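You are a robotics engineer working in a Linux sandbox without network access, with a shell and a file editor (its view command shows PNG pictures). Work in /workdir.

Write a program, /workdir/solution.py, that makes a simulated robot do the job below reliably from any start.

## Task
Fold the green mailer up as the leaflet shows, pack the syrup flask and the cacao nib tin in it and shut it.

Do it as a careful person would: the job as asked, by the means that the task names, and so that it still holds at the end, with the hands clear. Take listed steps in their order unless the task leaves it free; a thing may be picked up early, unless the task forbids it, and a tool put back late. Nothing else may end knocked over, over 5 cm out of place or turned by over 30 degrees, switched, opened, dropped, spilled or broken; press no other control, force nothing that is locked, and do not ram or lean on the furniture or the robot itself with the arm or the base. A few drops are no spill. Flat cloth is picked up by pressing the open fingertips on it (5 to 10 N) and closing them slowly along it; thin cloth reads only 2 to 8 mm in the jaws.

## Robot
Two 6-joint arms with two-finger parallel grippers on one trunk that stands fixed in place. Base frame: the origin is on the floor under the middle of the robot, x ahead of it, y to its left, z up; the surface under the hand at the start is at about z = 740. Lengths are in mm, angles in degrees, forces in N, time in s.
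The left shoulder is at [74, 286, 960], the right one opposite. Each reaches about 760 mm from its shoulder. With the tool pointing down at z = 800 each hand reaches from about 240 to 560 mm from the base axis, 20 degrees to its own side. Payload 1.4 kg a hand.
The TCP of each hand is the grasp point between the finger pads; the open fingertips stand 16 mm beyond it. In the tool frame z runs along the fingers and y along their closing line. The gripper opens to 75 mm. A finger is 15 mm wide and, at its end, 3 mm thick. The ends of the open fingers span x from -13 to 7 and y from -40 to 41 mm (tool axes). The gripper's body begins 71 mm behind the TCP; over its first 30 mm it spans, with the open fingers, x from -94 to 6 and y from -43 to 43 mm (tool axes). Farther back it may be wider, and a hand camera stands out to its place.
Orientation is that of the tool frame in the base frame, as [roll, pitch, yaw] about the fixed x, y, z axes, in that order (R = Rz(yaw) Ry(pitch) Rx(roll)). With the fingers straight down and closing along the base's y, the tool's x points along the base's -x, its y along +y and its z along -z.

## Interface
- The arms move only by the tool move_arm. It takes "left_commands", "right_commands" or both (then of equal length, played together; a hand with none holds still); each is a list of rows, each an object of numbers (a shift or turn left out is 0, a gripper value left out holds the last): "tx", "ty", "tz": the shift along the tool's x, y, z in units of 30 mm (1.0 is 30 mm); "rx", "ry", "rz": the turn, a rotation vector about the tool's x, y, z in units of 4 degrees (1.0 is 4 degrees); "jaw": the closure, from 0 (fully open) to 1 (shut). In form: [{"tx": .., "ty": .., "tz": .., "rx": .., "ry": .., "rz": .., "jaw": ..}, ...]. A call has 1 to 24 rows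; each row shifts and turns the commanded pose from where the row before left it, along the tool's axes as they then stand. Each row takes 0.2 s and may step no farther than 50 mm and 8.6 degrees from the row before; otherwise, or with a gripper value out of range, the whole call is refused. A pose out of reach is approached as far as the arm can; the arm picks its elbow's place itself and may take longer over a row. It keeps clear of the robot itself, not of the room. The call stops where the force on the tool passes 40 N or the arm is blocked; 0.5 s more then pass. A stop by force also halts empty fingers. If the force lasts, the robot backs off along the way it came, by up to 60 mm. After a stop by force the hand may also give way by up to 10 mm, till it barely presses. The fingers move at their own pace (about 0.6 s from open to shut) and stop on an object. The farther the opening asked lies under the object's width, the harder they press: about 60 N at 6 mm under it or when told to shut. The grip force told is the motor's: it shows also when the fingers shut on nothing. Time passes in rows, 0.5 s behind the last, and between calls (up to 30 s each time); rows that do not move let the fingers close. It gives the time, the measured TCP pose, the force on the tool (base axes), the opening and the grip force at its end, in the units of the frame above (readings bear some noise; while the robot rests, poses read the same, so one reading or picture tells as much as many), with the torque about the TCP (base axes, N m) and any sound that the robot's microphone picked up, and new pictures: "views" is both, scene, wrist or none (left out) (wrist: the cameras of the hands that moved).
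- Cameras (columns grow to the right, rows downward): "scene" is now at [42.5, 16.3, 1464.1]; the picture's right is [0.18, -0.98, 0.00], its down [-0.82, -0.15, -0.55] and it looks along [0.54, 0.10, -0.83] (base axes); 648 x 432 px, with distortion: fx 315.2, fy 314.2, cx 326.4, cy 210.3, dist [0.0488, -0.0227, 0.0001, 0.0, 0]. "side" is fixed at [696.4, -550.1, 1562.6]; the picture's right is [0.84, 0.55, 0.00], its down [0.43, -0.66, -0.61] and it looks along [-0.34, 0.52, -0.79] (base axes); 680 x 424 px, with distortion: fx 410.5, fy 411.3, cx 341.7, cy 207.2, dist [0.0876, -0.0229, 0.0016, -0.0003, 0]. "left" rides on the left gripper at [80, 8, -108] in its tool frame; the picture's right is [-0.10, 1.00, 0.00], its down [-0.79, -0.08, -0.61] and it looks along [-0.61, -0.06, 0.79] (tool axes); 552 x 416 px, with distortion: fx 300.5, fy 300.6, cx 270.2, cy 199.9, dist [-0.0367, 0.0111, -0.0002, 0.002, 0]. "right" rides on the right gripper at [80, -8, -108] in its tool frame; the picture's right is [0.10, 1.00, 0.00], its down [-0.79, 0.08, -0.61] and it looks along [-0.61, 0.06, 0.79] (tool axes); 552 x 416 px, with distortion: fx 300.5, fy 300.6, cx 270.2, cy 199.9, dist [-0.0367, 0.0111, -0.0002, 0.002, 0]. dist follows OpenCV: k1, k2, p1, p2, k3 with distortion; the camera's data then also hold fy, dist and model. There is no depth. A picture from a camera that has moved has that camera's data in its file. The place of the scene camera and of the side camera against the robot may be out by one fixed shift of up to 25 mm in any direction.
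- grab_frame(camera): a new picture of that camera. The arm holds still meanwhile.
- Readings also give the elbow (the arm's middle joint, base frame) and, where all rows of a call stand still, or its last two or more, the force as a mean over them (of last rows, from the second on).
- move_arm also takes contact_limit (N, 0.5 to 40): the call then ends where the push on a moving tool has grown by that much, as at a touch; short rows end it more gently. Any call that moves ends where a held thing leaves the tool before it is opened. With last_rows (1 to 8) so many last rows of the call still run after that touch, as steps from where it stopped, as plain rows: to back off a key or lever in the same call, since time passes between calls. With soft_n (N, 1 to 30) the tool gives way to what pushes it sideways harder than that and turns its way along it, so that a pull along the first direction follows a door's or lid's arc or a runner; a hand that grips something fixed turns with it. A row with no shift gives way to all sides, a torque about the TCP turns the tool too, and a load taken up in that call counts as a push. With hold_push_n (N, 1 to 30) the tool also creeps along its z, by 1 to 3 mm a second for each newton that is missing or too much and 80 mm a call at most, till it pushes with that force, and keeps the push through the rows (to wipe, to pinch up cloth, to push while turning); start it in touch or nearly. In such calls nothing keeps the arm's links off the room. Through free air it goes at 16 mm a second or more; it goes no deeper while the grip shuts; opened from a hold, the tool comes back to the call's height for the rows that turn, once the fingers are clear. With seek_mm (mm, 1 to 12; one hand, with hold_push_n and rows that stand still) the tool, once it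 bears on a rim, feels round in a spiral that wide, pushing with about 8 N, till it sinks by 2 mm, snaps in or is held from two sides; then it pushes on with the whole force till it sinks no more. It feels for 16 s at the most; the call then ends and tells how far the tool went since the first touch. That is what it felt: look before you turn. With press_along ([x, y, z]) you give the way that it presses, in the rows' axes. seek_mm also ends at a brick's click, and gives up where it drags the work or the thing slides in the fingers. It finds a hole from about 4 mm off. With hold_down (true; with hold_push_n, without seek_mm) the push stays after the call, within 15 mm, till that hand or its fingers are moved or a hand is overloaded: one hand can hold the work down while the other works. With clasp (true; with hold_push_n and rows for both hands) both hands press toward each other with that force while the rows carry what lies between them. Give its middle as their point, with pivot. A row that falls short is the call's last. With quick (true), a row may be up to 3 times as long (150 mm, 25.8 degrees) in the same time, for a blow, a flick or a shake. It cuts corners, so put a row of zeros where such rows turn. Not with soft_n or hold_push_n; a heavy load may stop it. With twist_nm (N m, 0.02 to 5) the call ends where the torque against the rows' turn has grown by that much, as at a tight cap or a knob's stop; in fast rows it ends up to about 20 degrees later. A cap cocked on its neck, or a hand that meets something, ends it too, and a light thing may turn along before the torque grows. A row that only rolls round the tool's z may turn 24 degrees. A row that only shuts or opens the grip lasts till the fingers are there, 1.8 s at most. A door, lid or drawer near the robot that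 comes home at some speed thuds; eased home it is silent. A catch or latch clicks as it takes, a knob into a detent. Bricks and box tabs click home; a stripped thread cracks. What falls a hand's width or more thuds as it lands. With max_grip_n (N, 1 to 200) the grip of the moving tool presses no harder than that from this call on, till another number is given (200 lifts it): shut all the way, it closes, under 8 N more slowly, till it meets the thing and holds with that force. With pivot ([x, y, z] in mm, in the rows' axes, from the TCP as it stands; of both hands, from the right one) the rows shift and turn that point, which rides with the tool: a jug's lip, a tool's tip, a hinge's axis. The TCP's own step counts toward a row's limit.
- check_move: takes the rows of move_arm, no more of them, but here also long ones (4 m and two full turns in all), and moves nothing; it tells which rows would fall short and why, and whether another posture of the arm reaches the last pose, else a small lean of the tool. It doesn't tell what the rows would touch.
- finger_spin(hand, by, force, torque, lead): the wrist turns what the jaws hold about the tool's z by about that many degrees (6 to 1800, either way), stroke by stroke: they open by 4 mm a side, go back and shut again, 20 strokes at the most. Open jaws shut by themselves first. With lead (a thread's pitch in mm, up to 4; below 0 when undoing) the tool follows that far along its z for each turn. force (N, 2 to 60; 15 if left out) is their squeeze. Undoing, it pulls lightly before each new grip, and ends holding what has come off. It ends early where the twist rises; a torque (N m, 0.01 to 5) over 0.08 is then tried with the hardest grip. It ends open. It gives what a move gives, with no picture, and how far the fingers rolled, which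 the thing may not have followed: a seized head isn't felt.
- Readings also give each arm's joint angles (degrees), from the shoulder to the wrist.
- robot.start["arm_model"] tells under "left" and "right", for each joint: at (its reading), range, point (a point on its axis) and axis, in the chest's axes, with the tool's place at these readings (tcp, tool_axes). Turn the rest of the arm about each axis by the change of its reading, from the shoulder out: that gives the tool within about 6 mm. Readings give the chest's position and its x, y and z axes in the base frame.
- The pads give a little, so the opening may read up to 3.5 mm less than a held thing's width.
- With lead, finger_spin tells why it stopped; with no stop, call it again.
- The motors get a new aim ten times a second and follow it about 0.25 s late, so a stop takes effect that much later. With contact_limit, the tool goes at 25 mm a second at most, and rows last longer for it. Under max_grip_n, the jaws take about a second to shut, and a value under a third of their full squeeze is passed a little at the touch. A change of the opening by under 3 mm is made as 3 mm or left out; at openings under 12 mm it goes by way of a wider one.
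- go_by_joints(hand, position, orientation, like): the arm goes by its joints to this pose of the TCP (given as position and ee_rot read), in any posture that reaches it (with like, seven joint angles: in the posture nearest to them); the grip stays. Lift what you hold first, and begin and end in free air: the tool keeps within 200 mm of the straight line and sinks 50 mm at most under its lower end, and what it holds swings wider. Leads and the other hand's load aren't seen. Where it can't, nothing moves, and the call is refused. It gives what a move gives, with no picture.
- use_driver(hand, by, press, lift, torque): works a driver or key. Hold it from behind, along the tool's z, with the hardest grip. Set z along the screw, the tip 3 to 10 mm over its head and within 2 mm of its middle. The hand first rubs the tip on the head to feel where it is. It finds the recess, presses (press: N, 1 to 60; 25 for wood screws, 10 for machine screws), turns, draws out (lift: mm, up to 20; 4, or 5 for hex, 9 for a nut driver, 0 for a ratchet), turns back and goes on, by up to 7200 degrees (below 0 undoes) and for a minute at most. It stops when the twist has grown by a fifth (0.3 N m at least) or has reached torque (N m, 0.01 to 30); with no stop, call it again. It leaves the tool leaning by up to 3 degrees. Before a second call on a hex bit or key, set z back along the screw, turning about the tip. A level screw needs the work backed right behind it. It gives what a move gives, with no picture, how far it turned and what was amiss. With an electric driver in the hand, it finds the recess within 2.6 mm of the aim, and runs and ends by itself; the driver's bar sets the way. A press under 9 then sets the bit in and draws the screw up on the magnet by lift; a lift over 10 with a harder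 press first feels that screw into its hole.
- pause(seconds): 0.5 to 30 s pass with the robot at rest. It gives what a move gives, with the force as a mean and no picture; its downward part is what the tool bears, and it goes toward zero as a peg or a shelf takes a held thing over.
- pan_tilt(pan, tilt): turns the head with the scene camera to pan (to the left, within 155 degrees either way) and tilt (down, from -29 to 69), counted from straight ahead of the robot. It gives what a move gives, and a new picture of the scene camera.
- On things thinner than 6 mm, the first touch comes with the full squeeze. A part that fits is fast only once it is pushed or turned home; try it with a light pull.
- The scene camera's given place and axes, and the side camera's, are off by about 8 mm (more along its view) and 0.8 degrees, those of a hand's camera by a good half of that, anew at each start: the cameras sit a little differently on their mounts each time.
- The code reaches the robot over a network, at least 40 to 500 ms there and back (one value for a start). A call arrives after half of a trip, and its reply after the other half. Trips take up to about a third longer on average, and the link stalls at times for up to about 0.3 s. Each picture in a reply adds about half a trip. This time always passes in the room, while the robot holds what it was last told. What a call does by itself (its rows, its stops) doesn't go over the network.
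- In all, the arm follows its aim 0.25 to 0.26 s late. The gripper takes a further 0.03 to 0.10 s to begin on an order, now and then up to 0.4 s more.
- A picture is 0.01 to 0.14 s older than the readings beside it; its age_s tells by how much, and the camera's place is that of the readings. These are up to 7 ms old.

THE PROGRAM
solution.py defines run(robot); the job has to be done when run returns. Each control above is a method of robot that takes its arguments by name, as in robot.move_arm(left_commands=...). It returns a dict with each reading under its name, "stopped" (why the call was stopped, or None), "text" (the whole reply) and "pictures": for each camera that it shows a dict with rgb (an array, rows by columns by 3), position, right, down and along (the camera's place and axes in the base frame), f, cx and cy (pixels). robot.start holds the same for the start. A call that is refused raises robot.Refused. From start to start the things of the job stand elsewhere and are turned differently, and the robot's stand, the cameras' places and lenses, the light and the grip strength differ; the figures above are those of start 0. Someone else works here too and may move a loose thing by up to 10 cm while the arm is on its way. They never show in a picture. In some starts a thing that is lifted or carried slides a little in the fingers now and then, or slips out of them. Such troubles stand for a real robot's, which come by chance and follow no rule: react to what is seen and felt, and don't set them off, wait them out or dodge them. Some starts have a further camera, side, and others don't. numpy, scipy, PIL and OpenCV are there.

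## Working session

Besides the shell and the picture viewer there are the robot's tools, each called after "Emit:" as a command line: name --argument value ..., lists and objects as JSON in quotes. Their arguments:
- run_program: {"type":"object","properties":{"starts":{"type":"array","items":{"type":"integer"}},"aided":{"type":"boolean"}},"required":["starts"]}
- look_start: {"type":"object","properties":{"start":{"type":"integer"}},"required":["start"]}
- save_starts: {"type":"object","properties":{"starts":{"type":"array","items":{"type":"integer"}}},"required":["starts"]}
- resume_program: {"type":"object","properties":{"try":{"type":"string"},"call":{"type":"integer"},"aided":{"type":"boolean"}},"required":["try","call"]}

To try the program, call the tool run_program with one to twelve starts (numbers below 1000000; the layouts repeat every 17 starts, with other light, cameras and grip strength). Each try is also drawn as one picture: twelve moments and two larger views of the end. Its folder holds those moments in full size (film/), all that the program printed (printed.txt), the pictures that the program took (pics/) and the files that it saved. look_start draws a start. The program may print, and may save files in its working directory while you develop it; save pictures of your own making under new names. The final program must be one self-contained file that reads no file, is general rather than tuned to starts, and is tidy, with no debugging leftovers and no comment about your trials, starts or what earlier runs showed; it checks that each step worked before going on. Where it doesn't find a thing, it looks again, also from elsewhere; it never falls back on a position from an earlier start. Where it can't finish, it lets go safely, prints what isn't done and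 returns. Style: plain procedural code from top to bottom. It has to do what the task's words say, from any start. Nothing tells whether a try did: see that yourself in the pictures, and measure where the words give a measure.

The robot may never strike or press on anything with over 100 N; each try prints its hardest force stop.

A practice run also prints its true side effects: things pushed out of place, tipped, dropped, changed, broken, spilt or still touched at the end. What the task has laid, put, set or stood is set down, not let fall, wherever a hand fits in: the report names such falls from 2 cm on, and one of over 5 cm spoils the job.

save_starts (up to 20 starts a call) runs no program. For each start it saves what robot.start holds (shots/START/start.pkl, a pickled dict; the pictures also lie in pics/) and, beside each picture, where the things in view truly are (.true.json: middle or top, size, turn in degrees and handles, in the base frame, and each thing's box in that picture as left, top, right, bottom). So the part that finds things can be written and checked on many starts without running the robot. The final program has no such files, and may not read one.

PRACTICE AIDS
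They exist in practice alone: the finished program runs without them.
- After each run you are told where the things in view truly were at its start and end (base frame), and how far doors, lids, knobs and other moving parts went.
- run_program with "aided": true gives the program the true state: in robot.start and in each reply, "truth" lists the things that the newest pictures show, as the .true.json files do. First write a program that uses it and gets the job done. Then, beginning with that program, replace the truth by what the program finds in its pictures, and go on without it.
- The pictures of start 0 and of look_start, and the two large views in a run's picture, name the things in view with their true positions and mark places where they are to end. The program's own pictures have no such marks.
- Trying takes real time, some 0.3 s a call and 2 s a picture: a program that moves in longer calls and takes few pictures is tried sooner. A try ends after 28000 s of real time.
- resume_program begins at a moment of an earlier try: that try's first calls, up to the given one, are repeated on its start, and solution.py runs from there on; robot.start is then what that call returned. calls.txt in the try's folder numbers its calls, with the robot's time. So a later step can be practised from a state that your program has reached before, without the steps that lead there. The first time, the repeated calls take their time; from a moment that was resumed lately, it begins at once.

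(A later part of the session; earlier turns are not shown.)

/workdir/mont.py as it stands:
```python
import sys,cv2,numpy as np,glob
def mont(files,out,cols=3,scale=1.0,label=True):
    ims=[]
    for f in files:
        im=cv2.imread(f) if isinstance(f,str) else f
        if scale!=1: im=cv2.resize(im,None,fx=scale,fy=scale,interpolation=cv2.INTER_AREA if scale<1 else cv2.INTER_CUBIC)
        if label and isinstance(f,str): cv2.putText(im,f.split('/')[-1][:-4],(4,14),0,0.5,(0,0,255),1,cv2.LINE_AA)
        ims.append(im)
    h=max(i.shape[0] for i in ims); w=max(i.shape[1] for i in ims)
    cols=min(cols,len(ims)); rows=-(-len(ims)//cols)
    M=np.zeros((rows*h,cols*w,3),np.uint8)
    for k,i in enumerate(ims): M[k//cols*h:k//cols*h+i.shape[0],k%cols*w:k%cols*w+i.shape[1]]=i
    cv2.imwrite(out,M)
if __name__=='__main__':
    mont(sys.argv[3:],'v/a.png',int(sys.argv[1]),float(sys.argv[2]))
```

```bash
cd /workdir && cat model.py dry.py; sed -n 385,430p runs/008_start1/solution.py
```

```text
"""offline geometry: convex pieces of hands, arms, box; distances; rendering"""
import numpy as np, cv2, itertools
from scipy.spatial import ConvexHull
from core import *
def cuboid(x,y,z): return np.array(list(itertools.product(x,y,z)),float)
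def cyl(a,b,r,n=10):
    a,b=np.array(a,float),np.array(b,float); d=unit(b-a); F=frame(d,vec(1,.3,.2) if abs(d[0])<.8 else vec(0,1,.2))
    c=[r*(np.cos(t)*F[:,0]+np.sin(t)*F[:,1]) for t in np.arange(n)*2*np.pi/n]
    return np.vstack([a+c,b+c])
SECT=[(0,-5,3),(20,-23,5.5),(35,-37,10),(55,-62,19),(70,-90,27),(84,-92,27)]
def hand_parts(h,gap):
    P={}
    for s in (1,-1):
        for k in range(len(SECT)-1):
            P['f%+d.%d'%(s,k)]=np.vstack([cuboid((x,6),(s*gap/2,s*(gap/2+t)),(-d,)) for d,x,t in SECT[k:k+2]])
    P['body']=cuboid((-94,6),(-48,48),(-84,-117))
    P['motor']=cyl((-44,0,-117),(-44,0,-182),31)
    y=8*side(h)
    P['cam']=cuboid((-14,14),(-14,14),(-14,14))@rot(1,-38).T+[86,y,-134]
    P['rod']=cyl((-20,y*.3,-150),(80,y,-140),6,6)
    return P
def arm_parts(h,pose,gap):
    out={k:v@pose[1].T+pose[0] for k,v in hand_parts(h,gap).items()}
    q=ik(h,pose)[0]; p,R,O,A=chain(h,q); O=O[0]; A=A[0]
    out['j5']=cyl(O[4]-A[4]*side(h)*32,O[4]+A[4]*side(h)*88,31); out['l45b']=cyl(O[3],O[4]+A[4]*side(h)*60,30)
    out['j4']=cyl(O[3]-A[3]*38,O[3]+A[3]*38,33)
    out['l45']=cyl(O[3],O[4],30)
    d=unit(O[3]-O[2]); n=np.cross(A[2],d)
    e=O[2]+ (O[3]-O[2]) - 245*unit(rv(A[2]*13.76)@d)
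    out['fore']=cyl(e+40*unit(O[3]-e),O[3],32)
    out['elbow']=cyl(O[2]-A[2]*50,O[2]+A[2]*50,45)
    out['upper']=cyl(O[1],O[2],38)
    return out
PLATE=cuboid((-200,162),(-420,420),(790,893))
def gjk(A,B):
    """distance between convex hulls of point sets (0 if they overlap)"""
    from scipy.optimize import nnls
    v=A.mean(0)-B.mean(0); W=[]
    for it in range(40):
        w=A[np.argmin(A@v)]-B[np.argmax(B@v)]
        if W and v@v-v@w<1e-3*np.sqrt(v@v)+1e-9: break
        W.append(w); M=np.array(W).T
        lam=nnls(np.vstack([M,np.full(len(W),1e4)]),np.r_[0,0,0,1e4])[0]; lam/=lam.sum()
        v=M@lam; W=[x for x,l in zip(W,lam) if l>1e-9]
        if v@v<1e-3: return 0.
    return norm(v)
def depth(A,B):
    D=(A[:,None]-B[None]).reshape(-1,3)
    try: return float(ConvexHull(D).equations[:,3].max())
    except Exception: return 0.
def clearance(P,Q,cap=60):
    """(signed distance, names) of the nearest pair"""
    cs=lambda D:[(k,v,v.mean(0),np.linalg.norm(v-v.mean(0),axis=1).max()) for k,v in D.items()]
    pairs=sorted([(norm(c-d)-r-s,k,l,v,w) for k,v,c,r in cs(P) for l,w,d,s in cs(Q)],key=lambda t:t[0])
    best=(cap,'','')
    for lb,k,l,v,w in pairs:
        if lb>max(best[0],0): break
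        g=gjk(v,w)
        if g==0: g=depth(v,w)
        if g<best[0]: best=(round(g,1),k,l)
    return best
# panels: parent, hinge point, outward direction, polygon (flat coordinates)
PAN={'base':(None,None,None,[(-93.2,-56.5),(93.2,-56.5),(93.2,56.5),(-93.2,56.5)]),
 'fw':('base',(0,-56.5),(0,-1),[(-90,-124.6),(90,-124.6),(90,-56.5),(-90,-56.5)]),
 'bw':('base',(0,56.5),(0,1),[(-90,56.5),(90,56.5),(90,125.6),(-90,125.6)]),
 'l':('bw',(0,125.6),(0,1),[(-83,125.6),(83,125.6),(83,235.3),(-83,235.3)]),
 'tf':('l',(0,235.3),(0,1),[(-77.7,235.3),(77.7,235.3),(77.7,279),(75.5,288),(69,295),(60,297.3),(-60,297.3),(-69,295),(-75.5,288),(-77.7,279)])}
for n,s in (('r',1),('l',-1)):
    m=lambda L:[(s*x,y) for x,y in L]
    PAN[n+'ow']=('base',(s*93.2,0),(s,0),m([(93.2,-57.2),(162.3,-57.2),(162.3,57.2),(93.2,57.2)]))
    PAN[n+'wt']=(n+'ow',(s*162.3,0),(s,0),m([(162.3,-53.2),(169,-53.2),(169,53.2),(162.3,53.2)]))
    PAN[n+'iw']=(n+'wt',(s*169,0),(s,0),m([(169,-53.2),(235.7,-50.8),(235.7,50.8),(169,53.2)]))
    PAN[n+'fe']=('fw',(s*90,0),(s,0),m([(90,-122.5),(120,-121),(143,-108),(143,-62),(140,-58.8),(90,-58.8)]))
    PAN[n+'be']=('bw',(s*90,0),(s,0),m([(90,122.5),(120,121),(143,108),(143,62),(140,58.8),(90,58.8)]))
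    PAN[n+'lw']=('l',(s*82,0),(s,0),m([(82,127),(100,131.7),(112.5,138.3),(125,148.7),(135,161),(142.5,174),(142.5,207.5),(82,229)]))
def panel_poses(A):
    T={}
    for k,(par,c,u,poly) in PAN.items():
        if par is None: T[k]=(np.zeros(3),np.eye(3)); continue
        c=vec(*c,1.4); R=rv(np.cross(vec(*u,0),[0,0,1])*A.get(k,0)); T[k]=compose(T[par],(c-R@c,R))
    return T
def box_parts(A,B=(np.zeros(3),np.eye(3))):
    out={}
    for k,T in panel_poses(A).items():
        T=compose(B,T); out[k]=np.array([(x,y,z) for x,y in PAN[k][3] for z in (0,2.8)])@T[1].T+T[0]
    return out
def render(groups,eye,look,size=(520,420),f=900,base=None,proj=None):
    """groups: list of (dict of point sets, colour); z-buffered"""
    eye=np.array(eye,float); z=unit(np.array(look,float)-eye); x=unit(np.cross(z,[0,1e-3,1])); R=np.column_stack([x,np.cross(z,x),z])
    img=np.full((size[1],size[0],3),235,np.uint8); zb=np.zeros(size[::-1])
    for D,col in groups:
        for P in D.values():
            H=ConvexHull(P); Y=(P-eye)@R
            if Y[:,2].min()<20: continue
            uv=Y[:,:2]/Y[:,2:]*f+np.array(size)/2
            for s,e in zip(H.simplices,H.equations):
                if e[:3]@eye+e[3]<=0: continue
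                a,b=np.clip(uv[s].min(0).astype(int),0,size),np.clip(uv[s].max(0).astype(int)+2,0,size)
                if (b<=a).any(): continue
                m=np.zeros((b-a)[::-1],np.uint8); cv2.fillConvexPoly(m,np.int32((uv[s]-a)*16),1,8,4)
                v,u=np.nonzero(m); u=u+a[0]; v=v+a[1]
                d=np.c_[(u-size[0]/2)/f,(v-size[1]/2)/f,np.ones(len(u))]@(R.T@e[:3])/-(e[:3]@eye+e[3]); d=np.clip(d,1/Y[s,2].max(),1/Y[s,2].min())
                ok=d>zb[v,u]; zb[v[ok],u[ok]]=d[ok]
                img[v[ok],u[ok]]=np.array(col)*(.55+.45*(e[:3]@unit([-.4,.3,.85])))
    return img
def wire(img,pic,cam,D,col,k=1):
    for P in D.values():
        if ((P-cam[0])@cam[1][:,2]).min()<20: continue
        uv=project(pic,cam,P); cv2.polylines(img,[cv2.convexHull(np.int32((uv+.5)*k))],True,col,1,cv2.LINE_AA)
"""python3 dry.py [frames]: run solution.py against a kinematic stand-in and report clearances"""
import sys,os,numpy as np,cv2,pickle
import model
from model import *
from mont import mont
G={'__name__':'dry'}; src=open('solution.py').read(); os.makedirs('drydir',exist_ok=True); st0=pickle.load(open('shots/1/start.pkl','rb')); os.chdir('drydir')
exec(compile(src,'solution.py','exec'),G); SS=G['S']; G['DRY']=True
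want=[int(a) for a in sys.argv[1].split(',')] if len(sys.argv)>1 and sys.argv[1] else []
pend={}; gaps={h:0 for h in HANDS}; now={}; cmd={}; frames=[]; N=[0]; last=[None]
rf=G['rows_for']
def rows_for(h,spots): pend[h]=spots; return rf(h,spots)
G['rows_for']=rows_for; G['show']=lambda tag,*h: print('    ^',tag); G['log']=lambda *a: print('   ',*a); G['ang']=lambda n: SS.get('folds',{}).get(n,0); G['snap']=lambda *a:None
class Fake:
    start=st0; t=0
    def reply(s):
        r=dict(st0,stopped=None,text='',t=round(s.t,1))
        for h in now:
            p,R=G['commanded'](h,now[h]._replace(push=np.zeros(6))); r[h+'_position']=list(p-16*R[:,2]); r[h+'_ee_rot']=list(Rotation.from_matrix(R).as_euler('xyz',degrees=True)); r[h+'_opening']=gaps[h]; r[h+'_ft_force']=list(-now[h].push[:3])
        return r
    def pause(s,**k): s.t+=k['seconds']; return s.reply()
    def __getattr__(s,n): return lambda **k: s.reply()
    def move_arm(s,**k):
        hs=[h for h in HANDS if h+'_commands' in k]; n=len(k[hs[0]+'_commands']); s.t+=.2*n+.8; N[0]+=1
        for h in HANDS: now.setdefault(h,SS['aim'][h])
        for h in hs:
            for r in k[h+'_commands']:
                assert np.hypot(np.hypot(r['tx'],r['ty']),r['tz'])*30<=50 and np.hypot(np.hypot(r['rx'],r['ry']),r['rz'])*4<=8.6,r
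                if 'jaw' in r: gaps[h]=75*(1-r['jaw'])
        w={}; B=SS['box']; A1=SS.get('folds',{})
        state=repr((B,A1)); still=state==last[0]; last[0]=state
        def note(key,v):
            if key not in w or v[0]<w[key][0]: w[key]=v
        for i in sorted(set(range(n-1,-1,-1 if n<8 else -2))):
            for h in hs: now[h]=pend[h][i]
            act={h:arm_parts(h,(now[h].p-now[h].R@now[h].point,now[h].R),gaps[h]) for h in HANDS}
            cp={h:G['commanded'](h,now[h]) for h in HANDS}; com={h:arm_parts(h,cp[h],gaps[h]) for h in HANDS}
            box=box_parts(A1,B)
            note('hands',clearance(act['left'],act['right'],40)+(i,)); note('cmd',clearance(com['left'],com['right'],30)+(i,))
            for h in hs:
                q,m=ik(h,cp[h]); note('ik',(round(m),h[0],np.int32(q),i))
                note('plate',clearance({k:v for k,v in com[h].items() if k not in('upper',)},{'':PLATE},40)+(h[0],i))
                big={k:v for k,v in act[h].items() if not k.endswith('.0')}
                note('table',min((round(v[:,2].min()-740,1),k,h[0],i) for k,v in big.items()))
            for h in HANDS:
                big={k:v for k,v in act[h].items() if not k.endswith('.0')}
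                if i==n-1 or still: note('box'+h[0],clearance(big,box,15)+(i,))
        lim=dict(hands=40,cmd=30,ik=12,plate=40,table=8,boxl=15,boxr=15)
        print(N[0],'t%.0f'%s.t,''.join(h[0] for h in hs),n,*['| %s %s'%(k,' '.join(str(x) for x in v)) for k,v in w.items() if v[0]<lim[k]])
        if N[0] in want:
            g=[(act['left'],(200,140,90)),(act['right'],(90,140,220)),(box,(90,190,90)),({'':PLATE},(120,120,120))]; L=B[0]+[0,0,70]; zoom=float(os.environ.get('Z',750))
            for e in ((-700,0,330),(-80,-750,200),(-60,0,900)):
                im=render(g[:3] if e[0]<-500 else g,L+e,L,(440,360),zoom); cv2.putText(im,str(N[0]),(4,16),0,.6,(0,0,0)); frames.append(im)
        return s.reply()
G['run'](Fake()); os.chdir('..')
if frames: mont(frames,'v/a.png',3)
def park(h): return vec(280,330*side(h),940),DOWN
def ori(h,yaw=0,out=0,back=0):
    """box-frame orientation: yaw from camera-to-the-front, leaning to own side by out and to the front by back"""
    s=side(h); return rv([back,-s*out,0])@rot(2,90-s*yaw)@DOWN
def dev_calibrate(robot):
    begin(robot)
    S['mount']={h:compose(invert(reading(h)),camera_pose(robot.start['pictures'][h])) for h in HANDS}
    move_both(park('left'),park('right')); snap('scene')
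    guess=truth_place(S['reply']); S['place']=guess
    views={h:[] for h in HANDS}; tips={h:[] for h in HANDS}
    for h in HANDS:
        s=side(h)
        for p,o,gap in [((-s*40,-10,110),(0,10,0),75),((-s*10,-20,80),(45,25,0),0),((-s*50,40,80),(90,20,10),0),((s*10,30,100),(90,15,25),0),((-s*30,-40,70),(30,0,0),0),((-s*90,0,70),(100,0,0),0)]:
            pose=W(p,ori(h,*o)); log(h,ik(h,pose))
            move(h,pose,gap=gap,rest=1,views='wrist'); r=S['reply']
            tips[h]+=fingertips(h,r)
            f=fit_flat(r['pictures'][h],local(compose(tip(h),mount(h,S['arm'][h]))))
            if f: f['q']=ik(h,reading(h))[0]; views[h].append(f)
            log('  ',f and f['count'],[t[1] for t in tips[h][-2:]])
        move(h,park(h))
    log('cal',calibrate(views,tips,robot.start['pictures'],guess,vec(.3,.3,.1)),S['place'],S['arm'])
def run(robot):
    dev_calibrate(robot); snap('scene'); mark('cal')
    for h in HANDS:
        s=side(h)
        for p,o in [((-s*50,0),(0,10,0)),((-s*130,-150),(90,0,0)),((-s*30,0),(90,30,0))]:
            R=ori(h,*o)
            move(h,W((*p,40),R)); 
            for z in (10,6,3,0,-3,-6,-10):
                move(h,W((*p,z),R),rest=2); show('touch',h)
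            move(h,W((*p,60),R))
        move(h,park(h))
```

```bash
cd /workdir && for r in 026 027 030 035 036 037; do echo "#### $r"; cut -c1-210 runs/${r}_start1/out.txt; done
```

```text
#### 026
down t 49.7 | l [-1.2  1.2  5.8] lag [ 1.2 -1.2 -0.8] F [-0.4 -0.2 13.8] o 66 | r [244.7  -7.2   0.9] lag [-1.7  2.2 -0.9] F [2.1 0.9 6.5] o 40 | box(377,31,741,-87,t0)
MARK held t 49.7 calls 3
lift t 52.1 | r [236.4  -9.2  12.5] lag [-1.4  4.2  2.4] F [ 3.4  1.2 -0.7] o 40 | box(377,31,741,-87,t0) row=3 rwt=2
     [2.7, 1.6, 1.4]
off t 54.8 | r [246.8  -7.6   1.5] lag [-2.8  2.6  0.4] F [ 0.6 -1.   5.3] o 40 | box(377,31,741,-87,t0)
     [0.2, 1.1, 1.2]
scoop t 57.8 | r [216.   -6.    2.7] lag [-1.   1.   0.2] F [2.2 0.2 0.6] o 40 | box(377,31,741,-87,t0) riw=2 row=5 rwt=2
     [4.6, 2.4, 2.1]
MARK under t 57.8 calls 6
raise t 59.4 | r [203.6  11.3  28.5] lag [-2.8 -1.3  2.6] F [ 1.3  0.7 -1.5] o 40 | box(377,31,741,-87,t0) riw=5 row=11 rwt=6
     [11.4, 6.1, 5.4]
pinch t 61.0 | r [201.2  10.7  31.4] lag [-0.4 -0.7 -0.3] F [-1.  -0.1  0.1] o 2 | box(377,31,741,-87,t0) riw=8 row=11 rwt=8
     [11.1, 7.8, 8.4]
G [206.5  10.7   1.5]
leave t 64.7 | l [-69.9 -99.8 339.1] lag [-1.1 -0.8 -0.9] F [-1.1  1.5 -1.3] o 75 | box(377,31,742,-87,t0) riw=8 row=11 rwt=8
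MARK pinched t 64.7 calls 9
roll t 68.2 | r [203.3  11.8  15.2] lag [ 1.5 -1.   3.2] F [-0.7  1.9  0.1] o 2 | box(340,31,940,-103,t47) bw=4 row=6
    want [358.1  28.  960.9] box(340,31,940,-103,t47) bw=4 row=6
MARK rolled t 68.2 calls 13
reach t 71.5 | l [-40.8 -50.8   3.3] lag [ 5.8  6.3 -1.9] F [-1.6 -3.8  0.5] o 75 | box(380,2,898,-111,t45) bw=10 row=6
shut t 73.7 | l [-43.3 -49.3   1.5] lag [ 8.3  4.8 -0.1] F [-1.1 -2.5 -0.3] o 0 | box(401,-4,916,-119,t43) bw=6 riw=5 row=9 rwt=5
open t 75.3 | r [205.8  15.9  17.3] lag [-1.  -5.2  1.1] F [1.3 0.8 0.7] o 40 | box(392,1,839,-115,t26) riw=2 row=9 rwt=3
away t 79.4 | r [409.7  59.8  33.8] lag [0.4 0.1 1.4] F [ 0.9 -0.  -1.2] o 40 | box(382,-7,742,-117,t0) row=3
MARK handed t 79.4 calls 20
lower t 83.8 | l [-43.8  63.6 -26.9] lag [ 8.8 -7.1 26.9] F [-2.   0.4 -1.5] o 0 | box(382,-7,742,-117,t0) row=3
     [-0.2, None, None, 0.0]
press t 85.2 | l [-53.5  75.5 -33.2] lag [ 18.5 -19.   33.2] F [-1.6 -0.5 -2.3] o 0 | box(382,-7,742,-117,t0) row=3
     [-0.2, None, None, 0.0]
over t 86.8 | l [-40.3  78.8   8.9] lag [  5.3 -22.3  -8.9] F [-3.1  2.6 -2.9] o 0 | box(382,-7,742,-117,t0) row=3
     [-0.2, 0.1, None, 0.0]
back t 89.2 | l [-39.3  60.6  -3.3] lag [ 4.3 -4.1  3.3] F [ 0.6 -0.1  0.4] o 0 | box(382,-7,742,-117,t0) row=3
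     [-0.2, None, None, 0.0]
open t 91.2 | l [-37.2  59.6  -2.4] lag [ 2.2 -3.1  2.4] F [ 1.   0.1 -0. ] o 50 | box(382,-7,742,-117,t0) row=3
     box(382,-7,742,-117,t0) row=3
MARK tipped t 91.2 calls 29
#### 027
roll t 69.6 | r [206.4  14.    7.6] lag [-0.4 -3.6  3.8] F [-1.5  0.6 -1.3] o 2 | box(344,33,946,-97,t47) bw=3 row=4
    want [349.1  34.5 960.9] box(344,33,946,-97,t47) bw=3 row=4
MARK rolled t 69.6 calls 6
reach t 72.8 | l [-34.6 -46.1   4.3] lag [-0.4  1.6 -2.9] F [ 0.1 -0.7  0.6] o 75 | box(344,33,946,-97,t47) bw=3 row=4
shut t 75.1 | l [-35.4 -44.3   0.7] lag [ 0.4 -0.2  0.7] F [-0.2  0.1 -0.8] o 2 | box(356,32,957,-100,t47) riw=2 row=3
open t 76.7 | r [206.4  12.9   9.2] lag [-0.4 -2.4  2.2] F [-0.6  0.7 -0.7] o 40 | box(356,32,957,-100,t47) row=3
away t 80.9 | r [420.7  19.  -11.4] lag [-0.5 -0.8  0.3] F [0.4 0.4 1.1] o 40 | box(356,32,957,-100,t47) row=3
MARK handed t 80.9 calls 13
lower t 85.2 | l [-34.2  60.7 -12.9] lag [-0.8 -4.2 12.9] F [-0.5 -1.2 -1.2] o 2 | box(321,0,812,-90,t76) bw=64 fw=6 l=11 row=2
     [63.9, 10.8, None, 6.5]
press t 86.6 | l [-33.3  47.1  -8.8] lag [-1.7  9.4  8.8] F [ -0.5 -15.2  -2. ] o 2 | box(328,0,798,-90,t85) bw=85 fw=6 row=2
     [85.1, 0.4, None, 6.0]
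over t 88.2 | l [-33.1  45.5   0.5] lag [-1.9 11.  -0.5] F [ -0.5 -12.9  -2.3] o 2 | box(351,0,796,-90,t107) bw=107 row=2
     [107.0, 0.4, None, -0.8]
back t 90.7 | l [-32.2  45.2   2.4] lag [-2.8 11.3 -2.4] F [-1.1 -4.8 -1. ] o 2 | box(332,0,798,-90,t88) bw=88 row=2
     [88.3, 0.4, None, -1.1]
open t 92.9 | l [-33.1  44.1   2.6] lag [-1.9 12.4 -2.6] F [0.2 0.2 0.3] o 50 | box(350,1,795,-91,t67) bw=67 row=2
     box(350,1,795,-91,t67) bw=67 row=2
MARK tipped t 92.9 calls 22
#### 030
lower t 86.3 | l [-31.9  59.4  -3.7] lag [-3.1 -2.9  3.7] F [-3.   0.9  1.4] o 2 | box(369,-16,847,-43,t65) bw=41 fw=6 l=13 row=3
press t 88.3 | l [-32.6  55.7 -11.7] lag [-2.4  0.8 11.7] F [ 5.2 -9.3 -0.1] o 2 | box(378,-3,799,-42,t87) bw=86 fw=6 row=2
over t 91.2 | l [-33.1  54.3   7.7] lag [-1.9  2.2 -7.7] F [ -4.3  -6.1 -10.2] o 2 | box(411,34,782,-42,t140) bw=137 fw=-7 l=3
back t 95.0 | l [-35.3  53.8  -3. ] lag [0.3 2.7 3. ] F [-3.5  0.3  1.4] o 2 | box(356,-25,788,-42,t55) bw=57 fw=2 row=2
open t 96.2 | l [-33.4  54.2  -1.3] lag [-1.6  2.3  1.3] F [ 0.1  0.2 -0.6] o 10 | box(357,-24,789,-42,t57) bw=56 row=2
out t 99.2 | l [-34.8 -86.3  -0. ] lag [-0.2 -2.2  1.4] F [ 3.3 -0.7 -1.8] o 10 | box(357,-24,789,-42,t56) bw=56 row=2
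shut t 100.8 | l [-35.2 -85.7   0.5] lag [ 0.2 -2.8  0.9] F [ 0.9 -0.3 -0.9] o 2 | box(356,-24,789,-42,t56) bw=56 row=2
down t 103.7 | l [-37.4 -69.4  -6.2] lag [ 2.4 12.9  7.6] F [ 1.3 -1.3  3.9] o 2 | box(396,35,741,-43,t0) bw=56 fw=87 row=2
over t 105.9 | l [-42.7 -62.3  -5.3] lag [7.7 5.8 6.7] F [-0.4 -1.3  5.4] o 2 | box(402,48,741,-43,t0) bw=56 fw=136 rfe=-3 row=2
turn t 110.2 | l [-38.8 -63.1  -5. ] lag [3.8 6.6 6.4] F [0.4 1.4 0.4] o 2 | box(368,7,742,-89,t0) bw=56 fw=81 row=2
open t 111.6 | l [-36.5 -58.8  -2.4] lag [1.5 2.3 3.8] F [ 0.2 -1.2 -0.2] o 75 | box(368,8,741,-90,t0) bw=56 fw=71 row=2
away t 115.9 | l [-329.6  -94.1  198.3] lag [-0.4 -0.9  1.7] F [ 0.7 -2.3 -1.5] o 75 | box(368,8,741,-90,t0) row=2
box(368,8,741,-90,t0) row=2
MARK walls t 115.9 calls 16
#### 035
hold t 127.8 | r [21.3  9.3 10.1] lag [ 4.5 -3.3 -5.1] F [ 0.1  2.9 21.7] o 46 | box(368,8,741,-90,t0) bw=56 fw=71 row=2
e45 t 132.6 | l [-114.4   22.    29.6] lag [-5.6 13.7  0.7] F [-0.9  0.8 -1.5] o 0 | box(368,8,741,-89,t0) bw=77 fw=71 lbe=66 row=2
e135 t 135.1 l [-62.4  43.9  42.9] bias [0. 0. 0.] F [-0.6 -1.9  1.7] o0 | box(368,8,741,-90,t0) bw=54 fw=71 lbe=132 row=2
out t 137.7 | l [-149.3   27.2   42.3] lag [-0.7  2.8  2.7] F [ 0.9 -0.  -0.5] o 0 | box(368,8,741,-90,t0) bw=54 fw=71 lbe=69 row=2
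e45 t 142.6 | l [-118.1  -28.2   33.8] lag [-1.9 -7.5 -3.6] F [-0.9 -1.2  0.6] o 0 | box(368,8,741,-90,t0) bw=54 fw=86 lbe=69 lfe=56 row=2
e135 t 145.2 l [-62.3 -44.9  34.8] bias [0. 0. 0.] F [-1.3 -0.7  0.1] o0 | box(368,8,741,-90,t0) bw=54 fw=60 lbe=69 lfe=140 row=2
out t 147.9 | l [-149.2  -32.    42.7] lag [-0.8  2.   2.3] F [ 0.1 -0.9  0.2] o 0 | box(368,8,741,-90,t0) bw=54 fw=60 lbe=69 lfe=74 row=2
MARK lears t 147.9 calls 15
hold t 164.0 | l [-27.8   4.1   6.1] lag [ 2.   1.9 -1.1] F [ 0.1  3.  22.3] o 46 | box(368,8,741,-89,t0) bw=54 fw=60 lbe=69 lfe=74 row=2
e45 t 169.1 | r [119.2 -30.6  32.4] lag [ 0.8 -5.  -2.2] F [ 1.  -3.6  1.8] o 0 | box(368,8,741,-89,t0) bw=54 fw=91 lbe=69 lfe=74 rfe=49 row=2
e135 t 172.6 r [ 64.2 -42.4  35.6] bias [ 4.3 -0.   0. ] F [-0.9  1.1 -0.4] o0 | box(368,8,741,-89,t0) bw=54 fw=57 lbe=69 lfe=74 rfe=144 row=2
out t 175.2 | r [149.2 -32.3  43. ] lag [0.8 2.3 2. ] F [-0.5 -0.6 -1.3] o 0 | box(368,8,741,-89,t0) bw=54 fw=57 lbe=69 lfe=74 rfe=78 row=2
e45 t 180.1 | r [115.2  18.   28.9] lag [ 4.7 17.7  1.3] F [ 1.   2.3 -2.6] o 0 | box(368,8,741,-90,t0) bw=70 fw=57 lbe=69 lfe=74 rbe=45 rfe=78 row=2
e135 t 183.5 r [65.2 46.9 43.4] bias [ 4.1 -0.   0. ] F [ 0.1 -0.2  0.6] o0 | box(368,8,741,-89,t0) bw=56 fw=57 lbe=69 lfe=74 rbe=23 rfe=78 row=2
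out t 186.2 | r [149.2  24.3  41.8] lag [0.8 5.7 3.2] F [ 0.4  1.5 -1.7] o 0 | box(368,8,741,-89,t0) bw=56 fw=57 lbe=69 lfe=74 rbe=23 rfe=78 row=2
MARK rears t 186.2 calls 33
down t 191.4 | r [243.5  -5.7   0.8] lag [-0.5  0.7 -0.8] F [ 1.1 -2.   8.2] o 40 | box(368,8,741,-89,t0) bw=56 fw=57 lbe=69 lfe=74 rbe=23 rfe=78 row=2
lift t 194.1 | r [234.9  -9.1  14.5] lag [0.1 4.1 2.3] F [ 2.4 -0.7 -0.8] o 40 | box(368,8,741,-90,t0) bw=56 fw=57 lbe=69 lfe=74 rbe=23 rfe=78 row=7
off t 196.7 | r [247.1  -6.5   1.8] lag [-3.1  1.5  0.1] F [ 1.3 -0.9  4.8] o 40 | box(368,8,741,-90,t0) bw=56 fw=57 lbe=69 lfe=74 rbe=23 rfe=78 row=5
scoop t 199.7 | r [213.8  -6.2   2.6] lag [1.2 1.2 0.2] F [ 7.1 -1.5  6.9] o 40 | box(368,8,741,-90,t0) bw=56 fw=57 lbe=69 lfe=74 rbe=23 rfe=78 row=6
raise t 201.5 | r [176.5  -9.7  26.2] lag [-3.   4.7  2.9] F [ 1.   0.5 -1.2] o 75 | box(367,8,741,-90,t0) bw=56 fw=57 lbe=69 lfe=74 rbe=26 rfe=78 riw=5 row=17 rwt=6
raise t 203.5 | r [123.4  -4.1  59. ] lag [ 3.  -0.9 -2.9] F [ 3.1  1.7 -1.1] o 75 | box(367,8,741,-90,t0) bw=39 fw=57 lbe=69 lfe=74 rbe=69 rfe=78 row=65
over t 205.3 r [82.3 -1.5 61.9] bias [0. 0. 0.] F [4.5 2.3 1.2] o75 | box(367,8,741,-90,t0) bw=40 fw=57 lbe=69 lfe=74 rbe=104 rfe=112 riw=-7 row=101 rwt=-7
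back t 207.7 | r [155.6  -8.9  43.8] lag [0.6 3.9 0. ] F [-1.5 -2.3  1.7] o 75 | box(367,8,741,-90,t0) bw=46 fw=57 lbe=69 lfe=74 rbe=56 rfe=78 row=48
MARK rdoor t 207.7 calls 44
touch t 220.3 | l [-72.1   1.1  65.5] lag [ 6.1 -1.1  6.5] F [-2.6  1.1 11.4] o 75 | box(367,8,742,-90,t0) bw=46 fw=60 lbe=69 lfe=69 rbe=56 rfe=78 row=48
rails t 222.1 | l [-100.6  -28.7    6. ] lag [34.6 28.7 56. ] F [-0.2  0.5  0.4] o 30 | box(341,-9,742,-90,t0) fw=73 lbe=54 lfe=48 rbe=56 rfe=78 row=46
MARK rails t 222.1 calls 52
#### 036
hold t 225.9 | r [31.5 11.8  9.4] lag [ 4.3  0.4 -4.4] F [-0.5  1.8 23.2] o 40 | box(369,7,741,-90,t0) bw=46 fw=57 lbe=69 lfe=74 rbe=55 rfe=78 row=47
on t 229.2 | l [-72.9  58.3  70.5] lag [ 2.9 -2.3 -0.5] F [-1.1  0.5  6.4] o 24 | box(369,7,741,-90,t0) bw=44 fw=57 lbe=69 lfe=74 rbe=54 rfe=78 row=47
wall t 234.9 l [-67.7  17.   54.5] bias [ 0.  55.9  0. ] F [ -2.4 -11.9  12.3] o23 | box(374,6,741,-95,t0) bw=90 fw=57 lbe=75 lfe=74 rbe=54 rfe=78 row=4
left t 238.2 | l [-68.4  27.5  99.1] lag [-1.6  0.5 -1.1] F [-0.1  2.7 -0.7] o 24 | box(375,6,741,-95,t0) bw=66 fw=57 lbe=69 lfe=74 rbe=53 rfe=78 row=15
on t 241.6 | l [-72.  -50.9  67.6] lag [ 2.  -5.1  2.4] F [-0.3  0.4  5.6] o 24 | box(375,6,741,-95,t0) bw=66 fw=62 lbe=69 lfe=73 rbe=53 rfe=78 row=15
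wall t 247.3 l [-69.6 -21.6  67.9] bias [ -0.  -18.6   0. ] F [0.5 1.  8.7] o24 | box(375,6,741,-95,t0) bw=66 fw=86 lbe=69 lfe=73 rbe=53 rfe=78 row=15
left t 250.0 | l [-69.4 -30.2  95.1] lag [-0.6  2.2  2.9] F [-0.3  0.3 -1. ] o 24 | box(375,6,741,-95,t0) bw=66 fw=71 lbe=69 lfe=74 rbe=53 rfe=78 row=15
MARK raised t 250.0 calls 29
touch t 255.2 | l [-68.3  -4.1  67.5] lag [2.3 4.1 0.5] F [-2.7 -0.8 12. ] o 72 | box(375,6,741,-95,t0) bw=66 fw=69 lbe=69 lfe=75 rbe=53 rfe=78 row=15
rails t 257.4 | l [-68.    1.3  66.9] lag [ 2.  -1.3 -2.9] F [ 0.9  1.1 14.5] o 50 | box(375,6,741,-95,t0) bw=66 fw=82 lbe=69 lfe=73 rbe=53 rfe=78 row=15
rails t 258.8 | l [-67.1   3.   63.7] lag [ 1.1 -3.  -3.7] F [ 1.5 -0.9 18.8] o 30 | box(375,6,741,-95,t0) bw=66 fw=92 lbe=69 lfe=70 rbe=53 rfe=77
box(375,6,741,-95,t0) bw=66 fw=92 lbe=69 lfe=70 rbe=53 rfe=77
MARK rails t 258.8 calls 40
#### 037
hold t 216.4 | l [-49.4  -8.1   2.8] lag [3.  4.7 0.2] F [-1.1  0.4 17.6] o 29 | box(368,8,741,-90,t0) bw=46 fw=57 lbe=69 lfe=74 rbe=55 rfe=78 row=47
door t 218.9 | r [94.9 -8.6 60.8] lag [-0.3  3.6  2.6] F [ 2.3 -1.5 -0.7] o 75 | box(368,8,741,-90,t0) bw=46 fw=57 lbe=69 lfe=74 rbe=92 rfe=92 row=92
over t 222.3 r [63.5 -9.3 51.2] bias [-12.6  -0.    0. ] F [ 6.  -1.5  3.5] o75 | box(368,8,741,-90,t0) bw=38 fw=44 lbe=69 lfe=74 rbe=146 rfe=158 row=123
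back t 226.2 | r [215.8  -8.6 119.8] lag [2.2 3.6 4.3] F [-0.1 -0.5 -0.4] o 75 | box(368,8,741,-90,t0) bw=46 fw=55 lbe=69 lfe=74 rbe=79 rfe=88 row=64
hold t 237.3 | r [32.3 -3.4  7.6] lag [ 6.  -0.1 -4.6] F [-1.5  1.1 19.2] o 30 | box(368,7,741,-90,t0) bw=46 fw=55 lbe=69 lfe=74 rbe=79 rfe=88 row=64
over t 241.7 l [-60.2  60.8  33.9] bias [0. 0. 0.] F [-0.6 -3.2  1.6] o0 | box(368,7,741,-90,t0) bw=41 fw=55 lbe=148 lfe=74 rbe=79 rfe=88 row=64
out t 244.3 | l [-139.4   38.5   41.5] lag [-0.6  1.5  3.5] F [ 1.   0.4 -0.2] o 0 | box(368,7,741,-90,t0) bw=48 fw=55 lbe=78 lfe=74 rbe=79 rfe=88 row=64
over t 248.7 l [-59.7 -61.1  31.9] bias [0. 0. 0.] F [-1.   1.4  0.8] o0 | box(368,7,741,-90,t0) bw=48 fw=53 lbe=78 lfe=158 rbe=79 rfe=88 row=64
out t 251.3 | l [-138.2  -41.1   46.6] lag [-1.8  1.1 -1.6] F [ 1.  -1.4  1.1] o 0 | box(368,7,741,-90,t0) bw=48 fw=55 lbe=78 lfe=84 rbe=79 rfe=88 row=64
MARK lears t 251.3 calls 23
on t 256.3 | l [-74.   54.4  72. ] lag [ 0.  -0.4 -2. ] F [-0.3  0.4  4.3] o 24 | box(368,7,741,-90,t0) bw=46 fw=55 lbe=79 lfe=84 rbe=79 rfe=88 row=64
wall t 258.1 | l [-75.1  12.9  60.9] lag [ 1.1 13.1  5.1] F [-0.3 -0.4  3.7] o 24 | box(368,7,741,-90,t0) bw=82 fw=55 lbe=77 lfe=84 rbe=82 rfe=88 row=60
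left t 259.7 | l [-75.4  10.3  89.7] lag [0.2 2.6 3.2] F [-1.3  2.  -1.6] o 24 | box(368,7,741,-90,t0) bw=66 fw=55 lbe=77 lfe=84 rbe=79 rfe=88 row=60
on t 262.8 | l [-76.7 -51.3  71. ] lag [ 2.7 -2.7 -1. ] F [-0.1 -0.7  5.8] o 24 | box(368,7,741,-90,t0) bw=66 fw=57 lbe=77 lfe=86 rbe=79 rfe=88 row=60
wall t 264.6 | l [-75.5 -20.9  64.1] lag [ 1.5 -5.1  1.9] F [-0.1 -0.2  3.1] o 24 | box(368,7,741,-90,t0) bw=66 fw=82 lbe=77 lfe=88 rbe=79 rfe=88 row=60
left t 266.2 | l [-75.1 -22.3  94.4] lag [-0.4  1.3  1.7] F [ 0.1 -0.2 -0.5] o 24 | box(368,7,741,-90,t0) bw=66 fw=71 lbe=77 lfe=84 rbe=79 rfe=88 row=60
box(368,7,741,-90,t0) bw=66 fw=71 lbe=77 lfe=84 rbe=79 rfe=88 row=60
MARK raised t 266.2 calls 33
over t 268.6 l [-71.6   1.4  83.1] bias [0. 0. 0.] F [ 0.5 -0.8 -0.2] o75 | box(368,7,741,-90,t0) bw=66 fw=71 lbe=77 lfe=84 rbe=79 rfe=88 row=60
touch t 270.6 | l [-73.3   1.7  68.3] lag [ 1.3 -1.7 -0.3] F [-1.1  0.3  9.9] o 75 | box(368,7,741,-90,t0) bw=64 fw=73 lbe=77 lfe=84 rbe=79 rfe=88 row=60
rails t 272.7 | l [-74.2   1.2  64.5] lag [ 2.2 -1.2  1.5] F [-0.2  0.3 13.8] o 50 | box(368,7,741,-90,t0) bw=76 fw=79 lbe=75 lfe=82 rbe=79 rfe=88 row=59
rails t 274.1 | l [-76.2   1.6  58.9] lag [ 4.2 -1.6  3.1] F [-1.4 -0.5 18.1] o 30 | box(368,7,741,-90,t0) bw=85 fw=85 lbe=72 lfe=81 rbe=84 rfe=88 row=59
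box(368,7,741,-90,t0) bw=85 fw=85 lbe=72 lfe=81 rbe=84 rfe=88 row=59
MARK rails t 274.1 calls 43
box(368,7,742,-90,t0) bw=85 fw=85 lbe=72 lfe=80 rfe=88 row=59
MARK ready t 280.8 calls 46
w1 t 283.2 | r [123.6 -12.1  50.7] lag [ 1.4 -1.9 -0.7] F [ 0.4  1.6 -0.8] o 58 | box(368,7,742,-90,t0) bw=85 lbe=72 lfe=80 rbe=90 rfe=90 row=90
w2 t 284.6 r [ 98.  -16.   53.5] bias [0. 0. 0.] F [3.4 0.2 0.1] o58 | box(368,8,745,-90,t2) bw=85 lbe=72 lfe=81 low=2 rbe=96 rfe=96 riw=11 row=91 rwt=44
w3 t 286.8 | r [ 96.8 -24.   50.2] lag [ 1.2 10.   5.8] F [ 1.5 -0.9  0.9] o 58 | box(368,8,741,-90,t0) bw=86 fw=85 lbe=68 lfe=77 rbe=91 rfe=92 riw=10 row=90 rwt=80
w4 t 288.9 | r [100.3 -26.6  47.8] lag [-2.3 12.6  7.2] F [ 2.  -2.9  2. ] o 58 | box(368,8,741,-90,t0) bw=86 fw=85 lbe=68 lfe=77 rbe=90 rfe=90 riw=23 row=90 rwt=97
MARK w4 t 288.9 calls 54
w5 t 291.3 | r [ 93.8 -19.2  33.2] lag [3.2 5.2 1.8] F [-0.4 -0.2  2.6] o 45 | box(368,7,741,-90,t0) bw=86 fw=85 lbe=68 lfe=77 rbe=90 rfe=90 riw=42 row=90 rwt=97
w6 t 293.8 | r [ 92.6 -17.4  28.4] lag [ 3.4  3.4 -4.4] F [ 1.5 -2.2  7.8] o 24 | box(368,7,741,-90,t0) bw=86 fw=85 lbe=68 lfe=77 rbe=90 rfe=90 riw=69 row=90 rwt=93
MARK w6 t 293.8 calls 58
w7 t 296.0 | r [ 89.1 -18.5  27.6] lag [ 6.9  4.5 -5.6] F [ 0.7 -3.   6.4] o 21 | box(368,7,741,-90,t0) bw=86 fw=85 lbe=68 lfe=77 rbe=89 rfe=89 riw=78 row=89 rwt=87
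box(368,7,741,-90,t0) bw=86 fw=85 lbe=68 lfe=77 rbe=89 rfe=89 riw=78 row=90 rwt=87
MARK w7 t 296.0 calls 61
w8 t 299.5 | r [ 94.4 -19.   27.2] lag [ 1.6  5.  -5.2] F [-0.6 -0.1  7.8] o 8 | box(368,8,741,-90,t0) bw=86 fw=85 lbe=68 lfe=77 rbe=90 rfe=90 riw=110 row=90 rwt=70
box(368,8,741,-90,t0) bw=86 fw=85 lbe=68 lfe=77 rbe=90 rfe=90 riw=110 row=90 rwt=70
open t 301.9 | r [ 96.3 -15.2  24.3] lag [-0.3  1.2 -2.3] F [ 0.8 -0.5  1.3] o 50 | box(368,8,742,-90,t0) bw=86 fw=85 lbe=68 lfe=77 rbe=90 rfe=90 riw=109 row=90 rwt=69
box(368,8,742,-90,t0) bw=86 fw=85 lbe=68 lfe=77 rbe=90 rfe=90 riw=109 row=90 rwt=69
```

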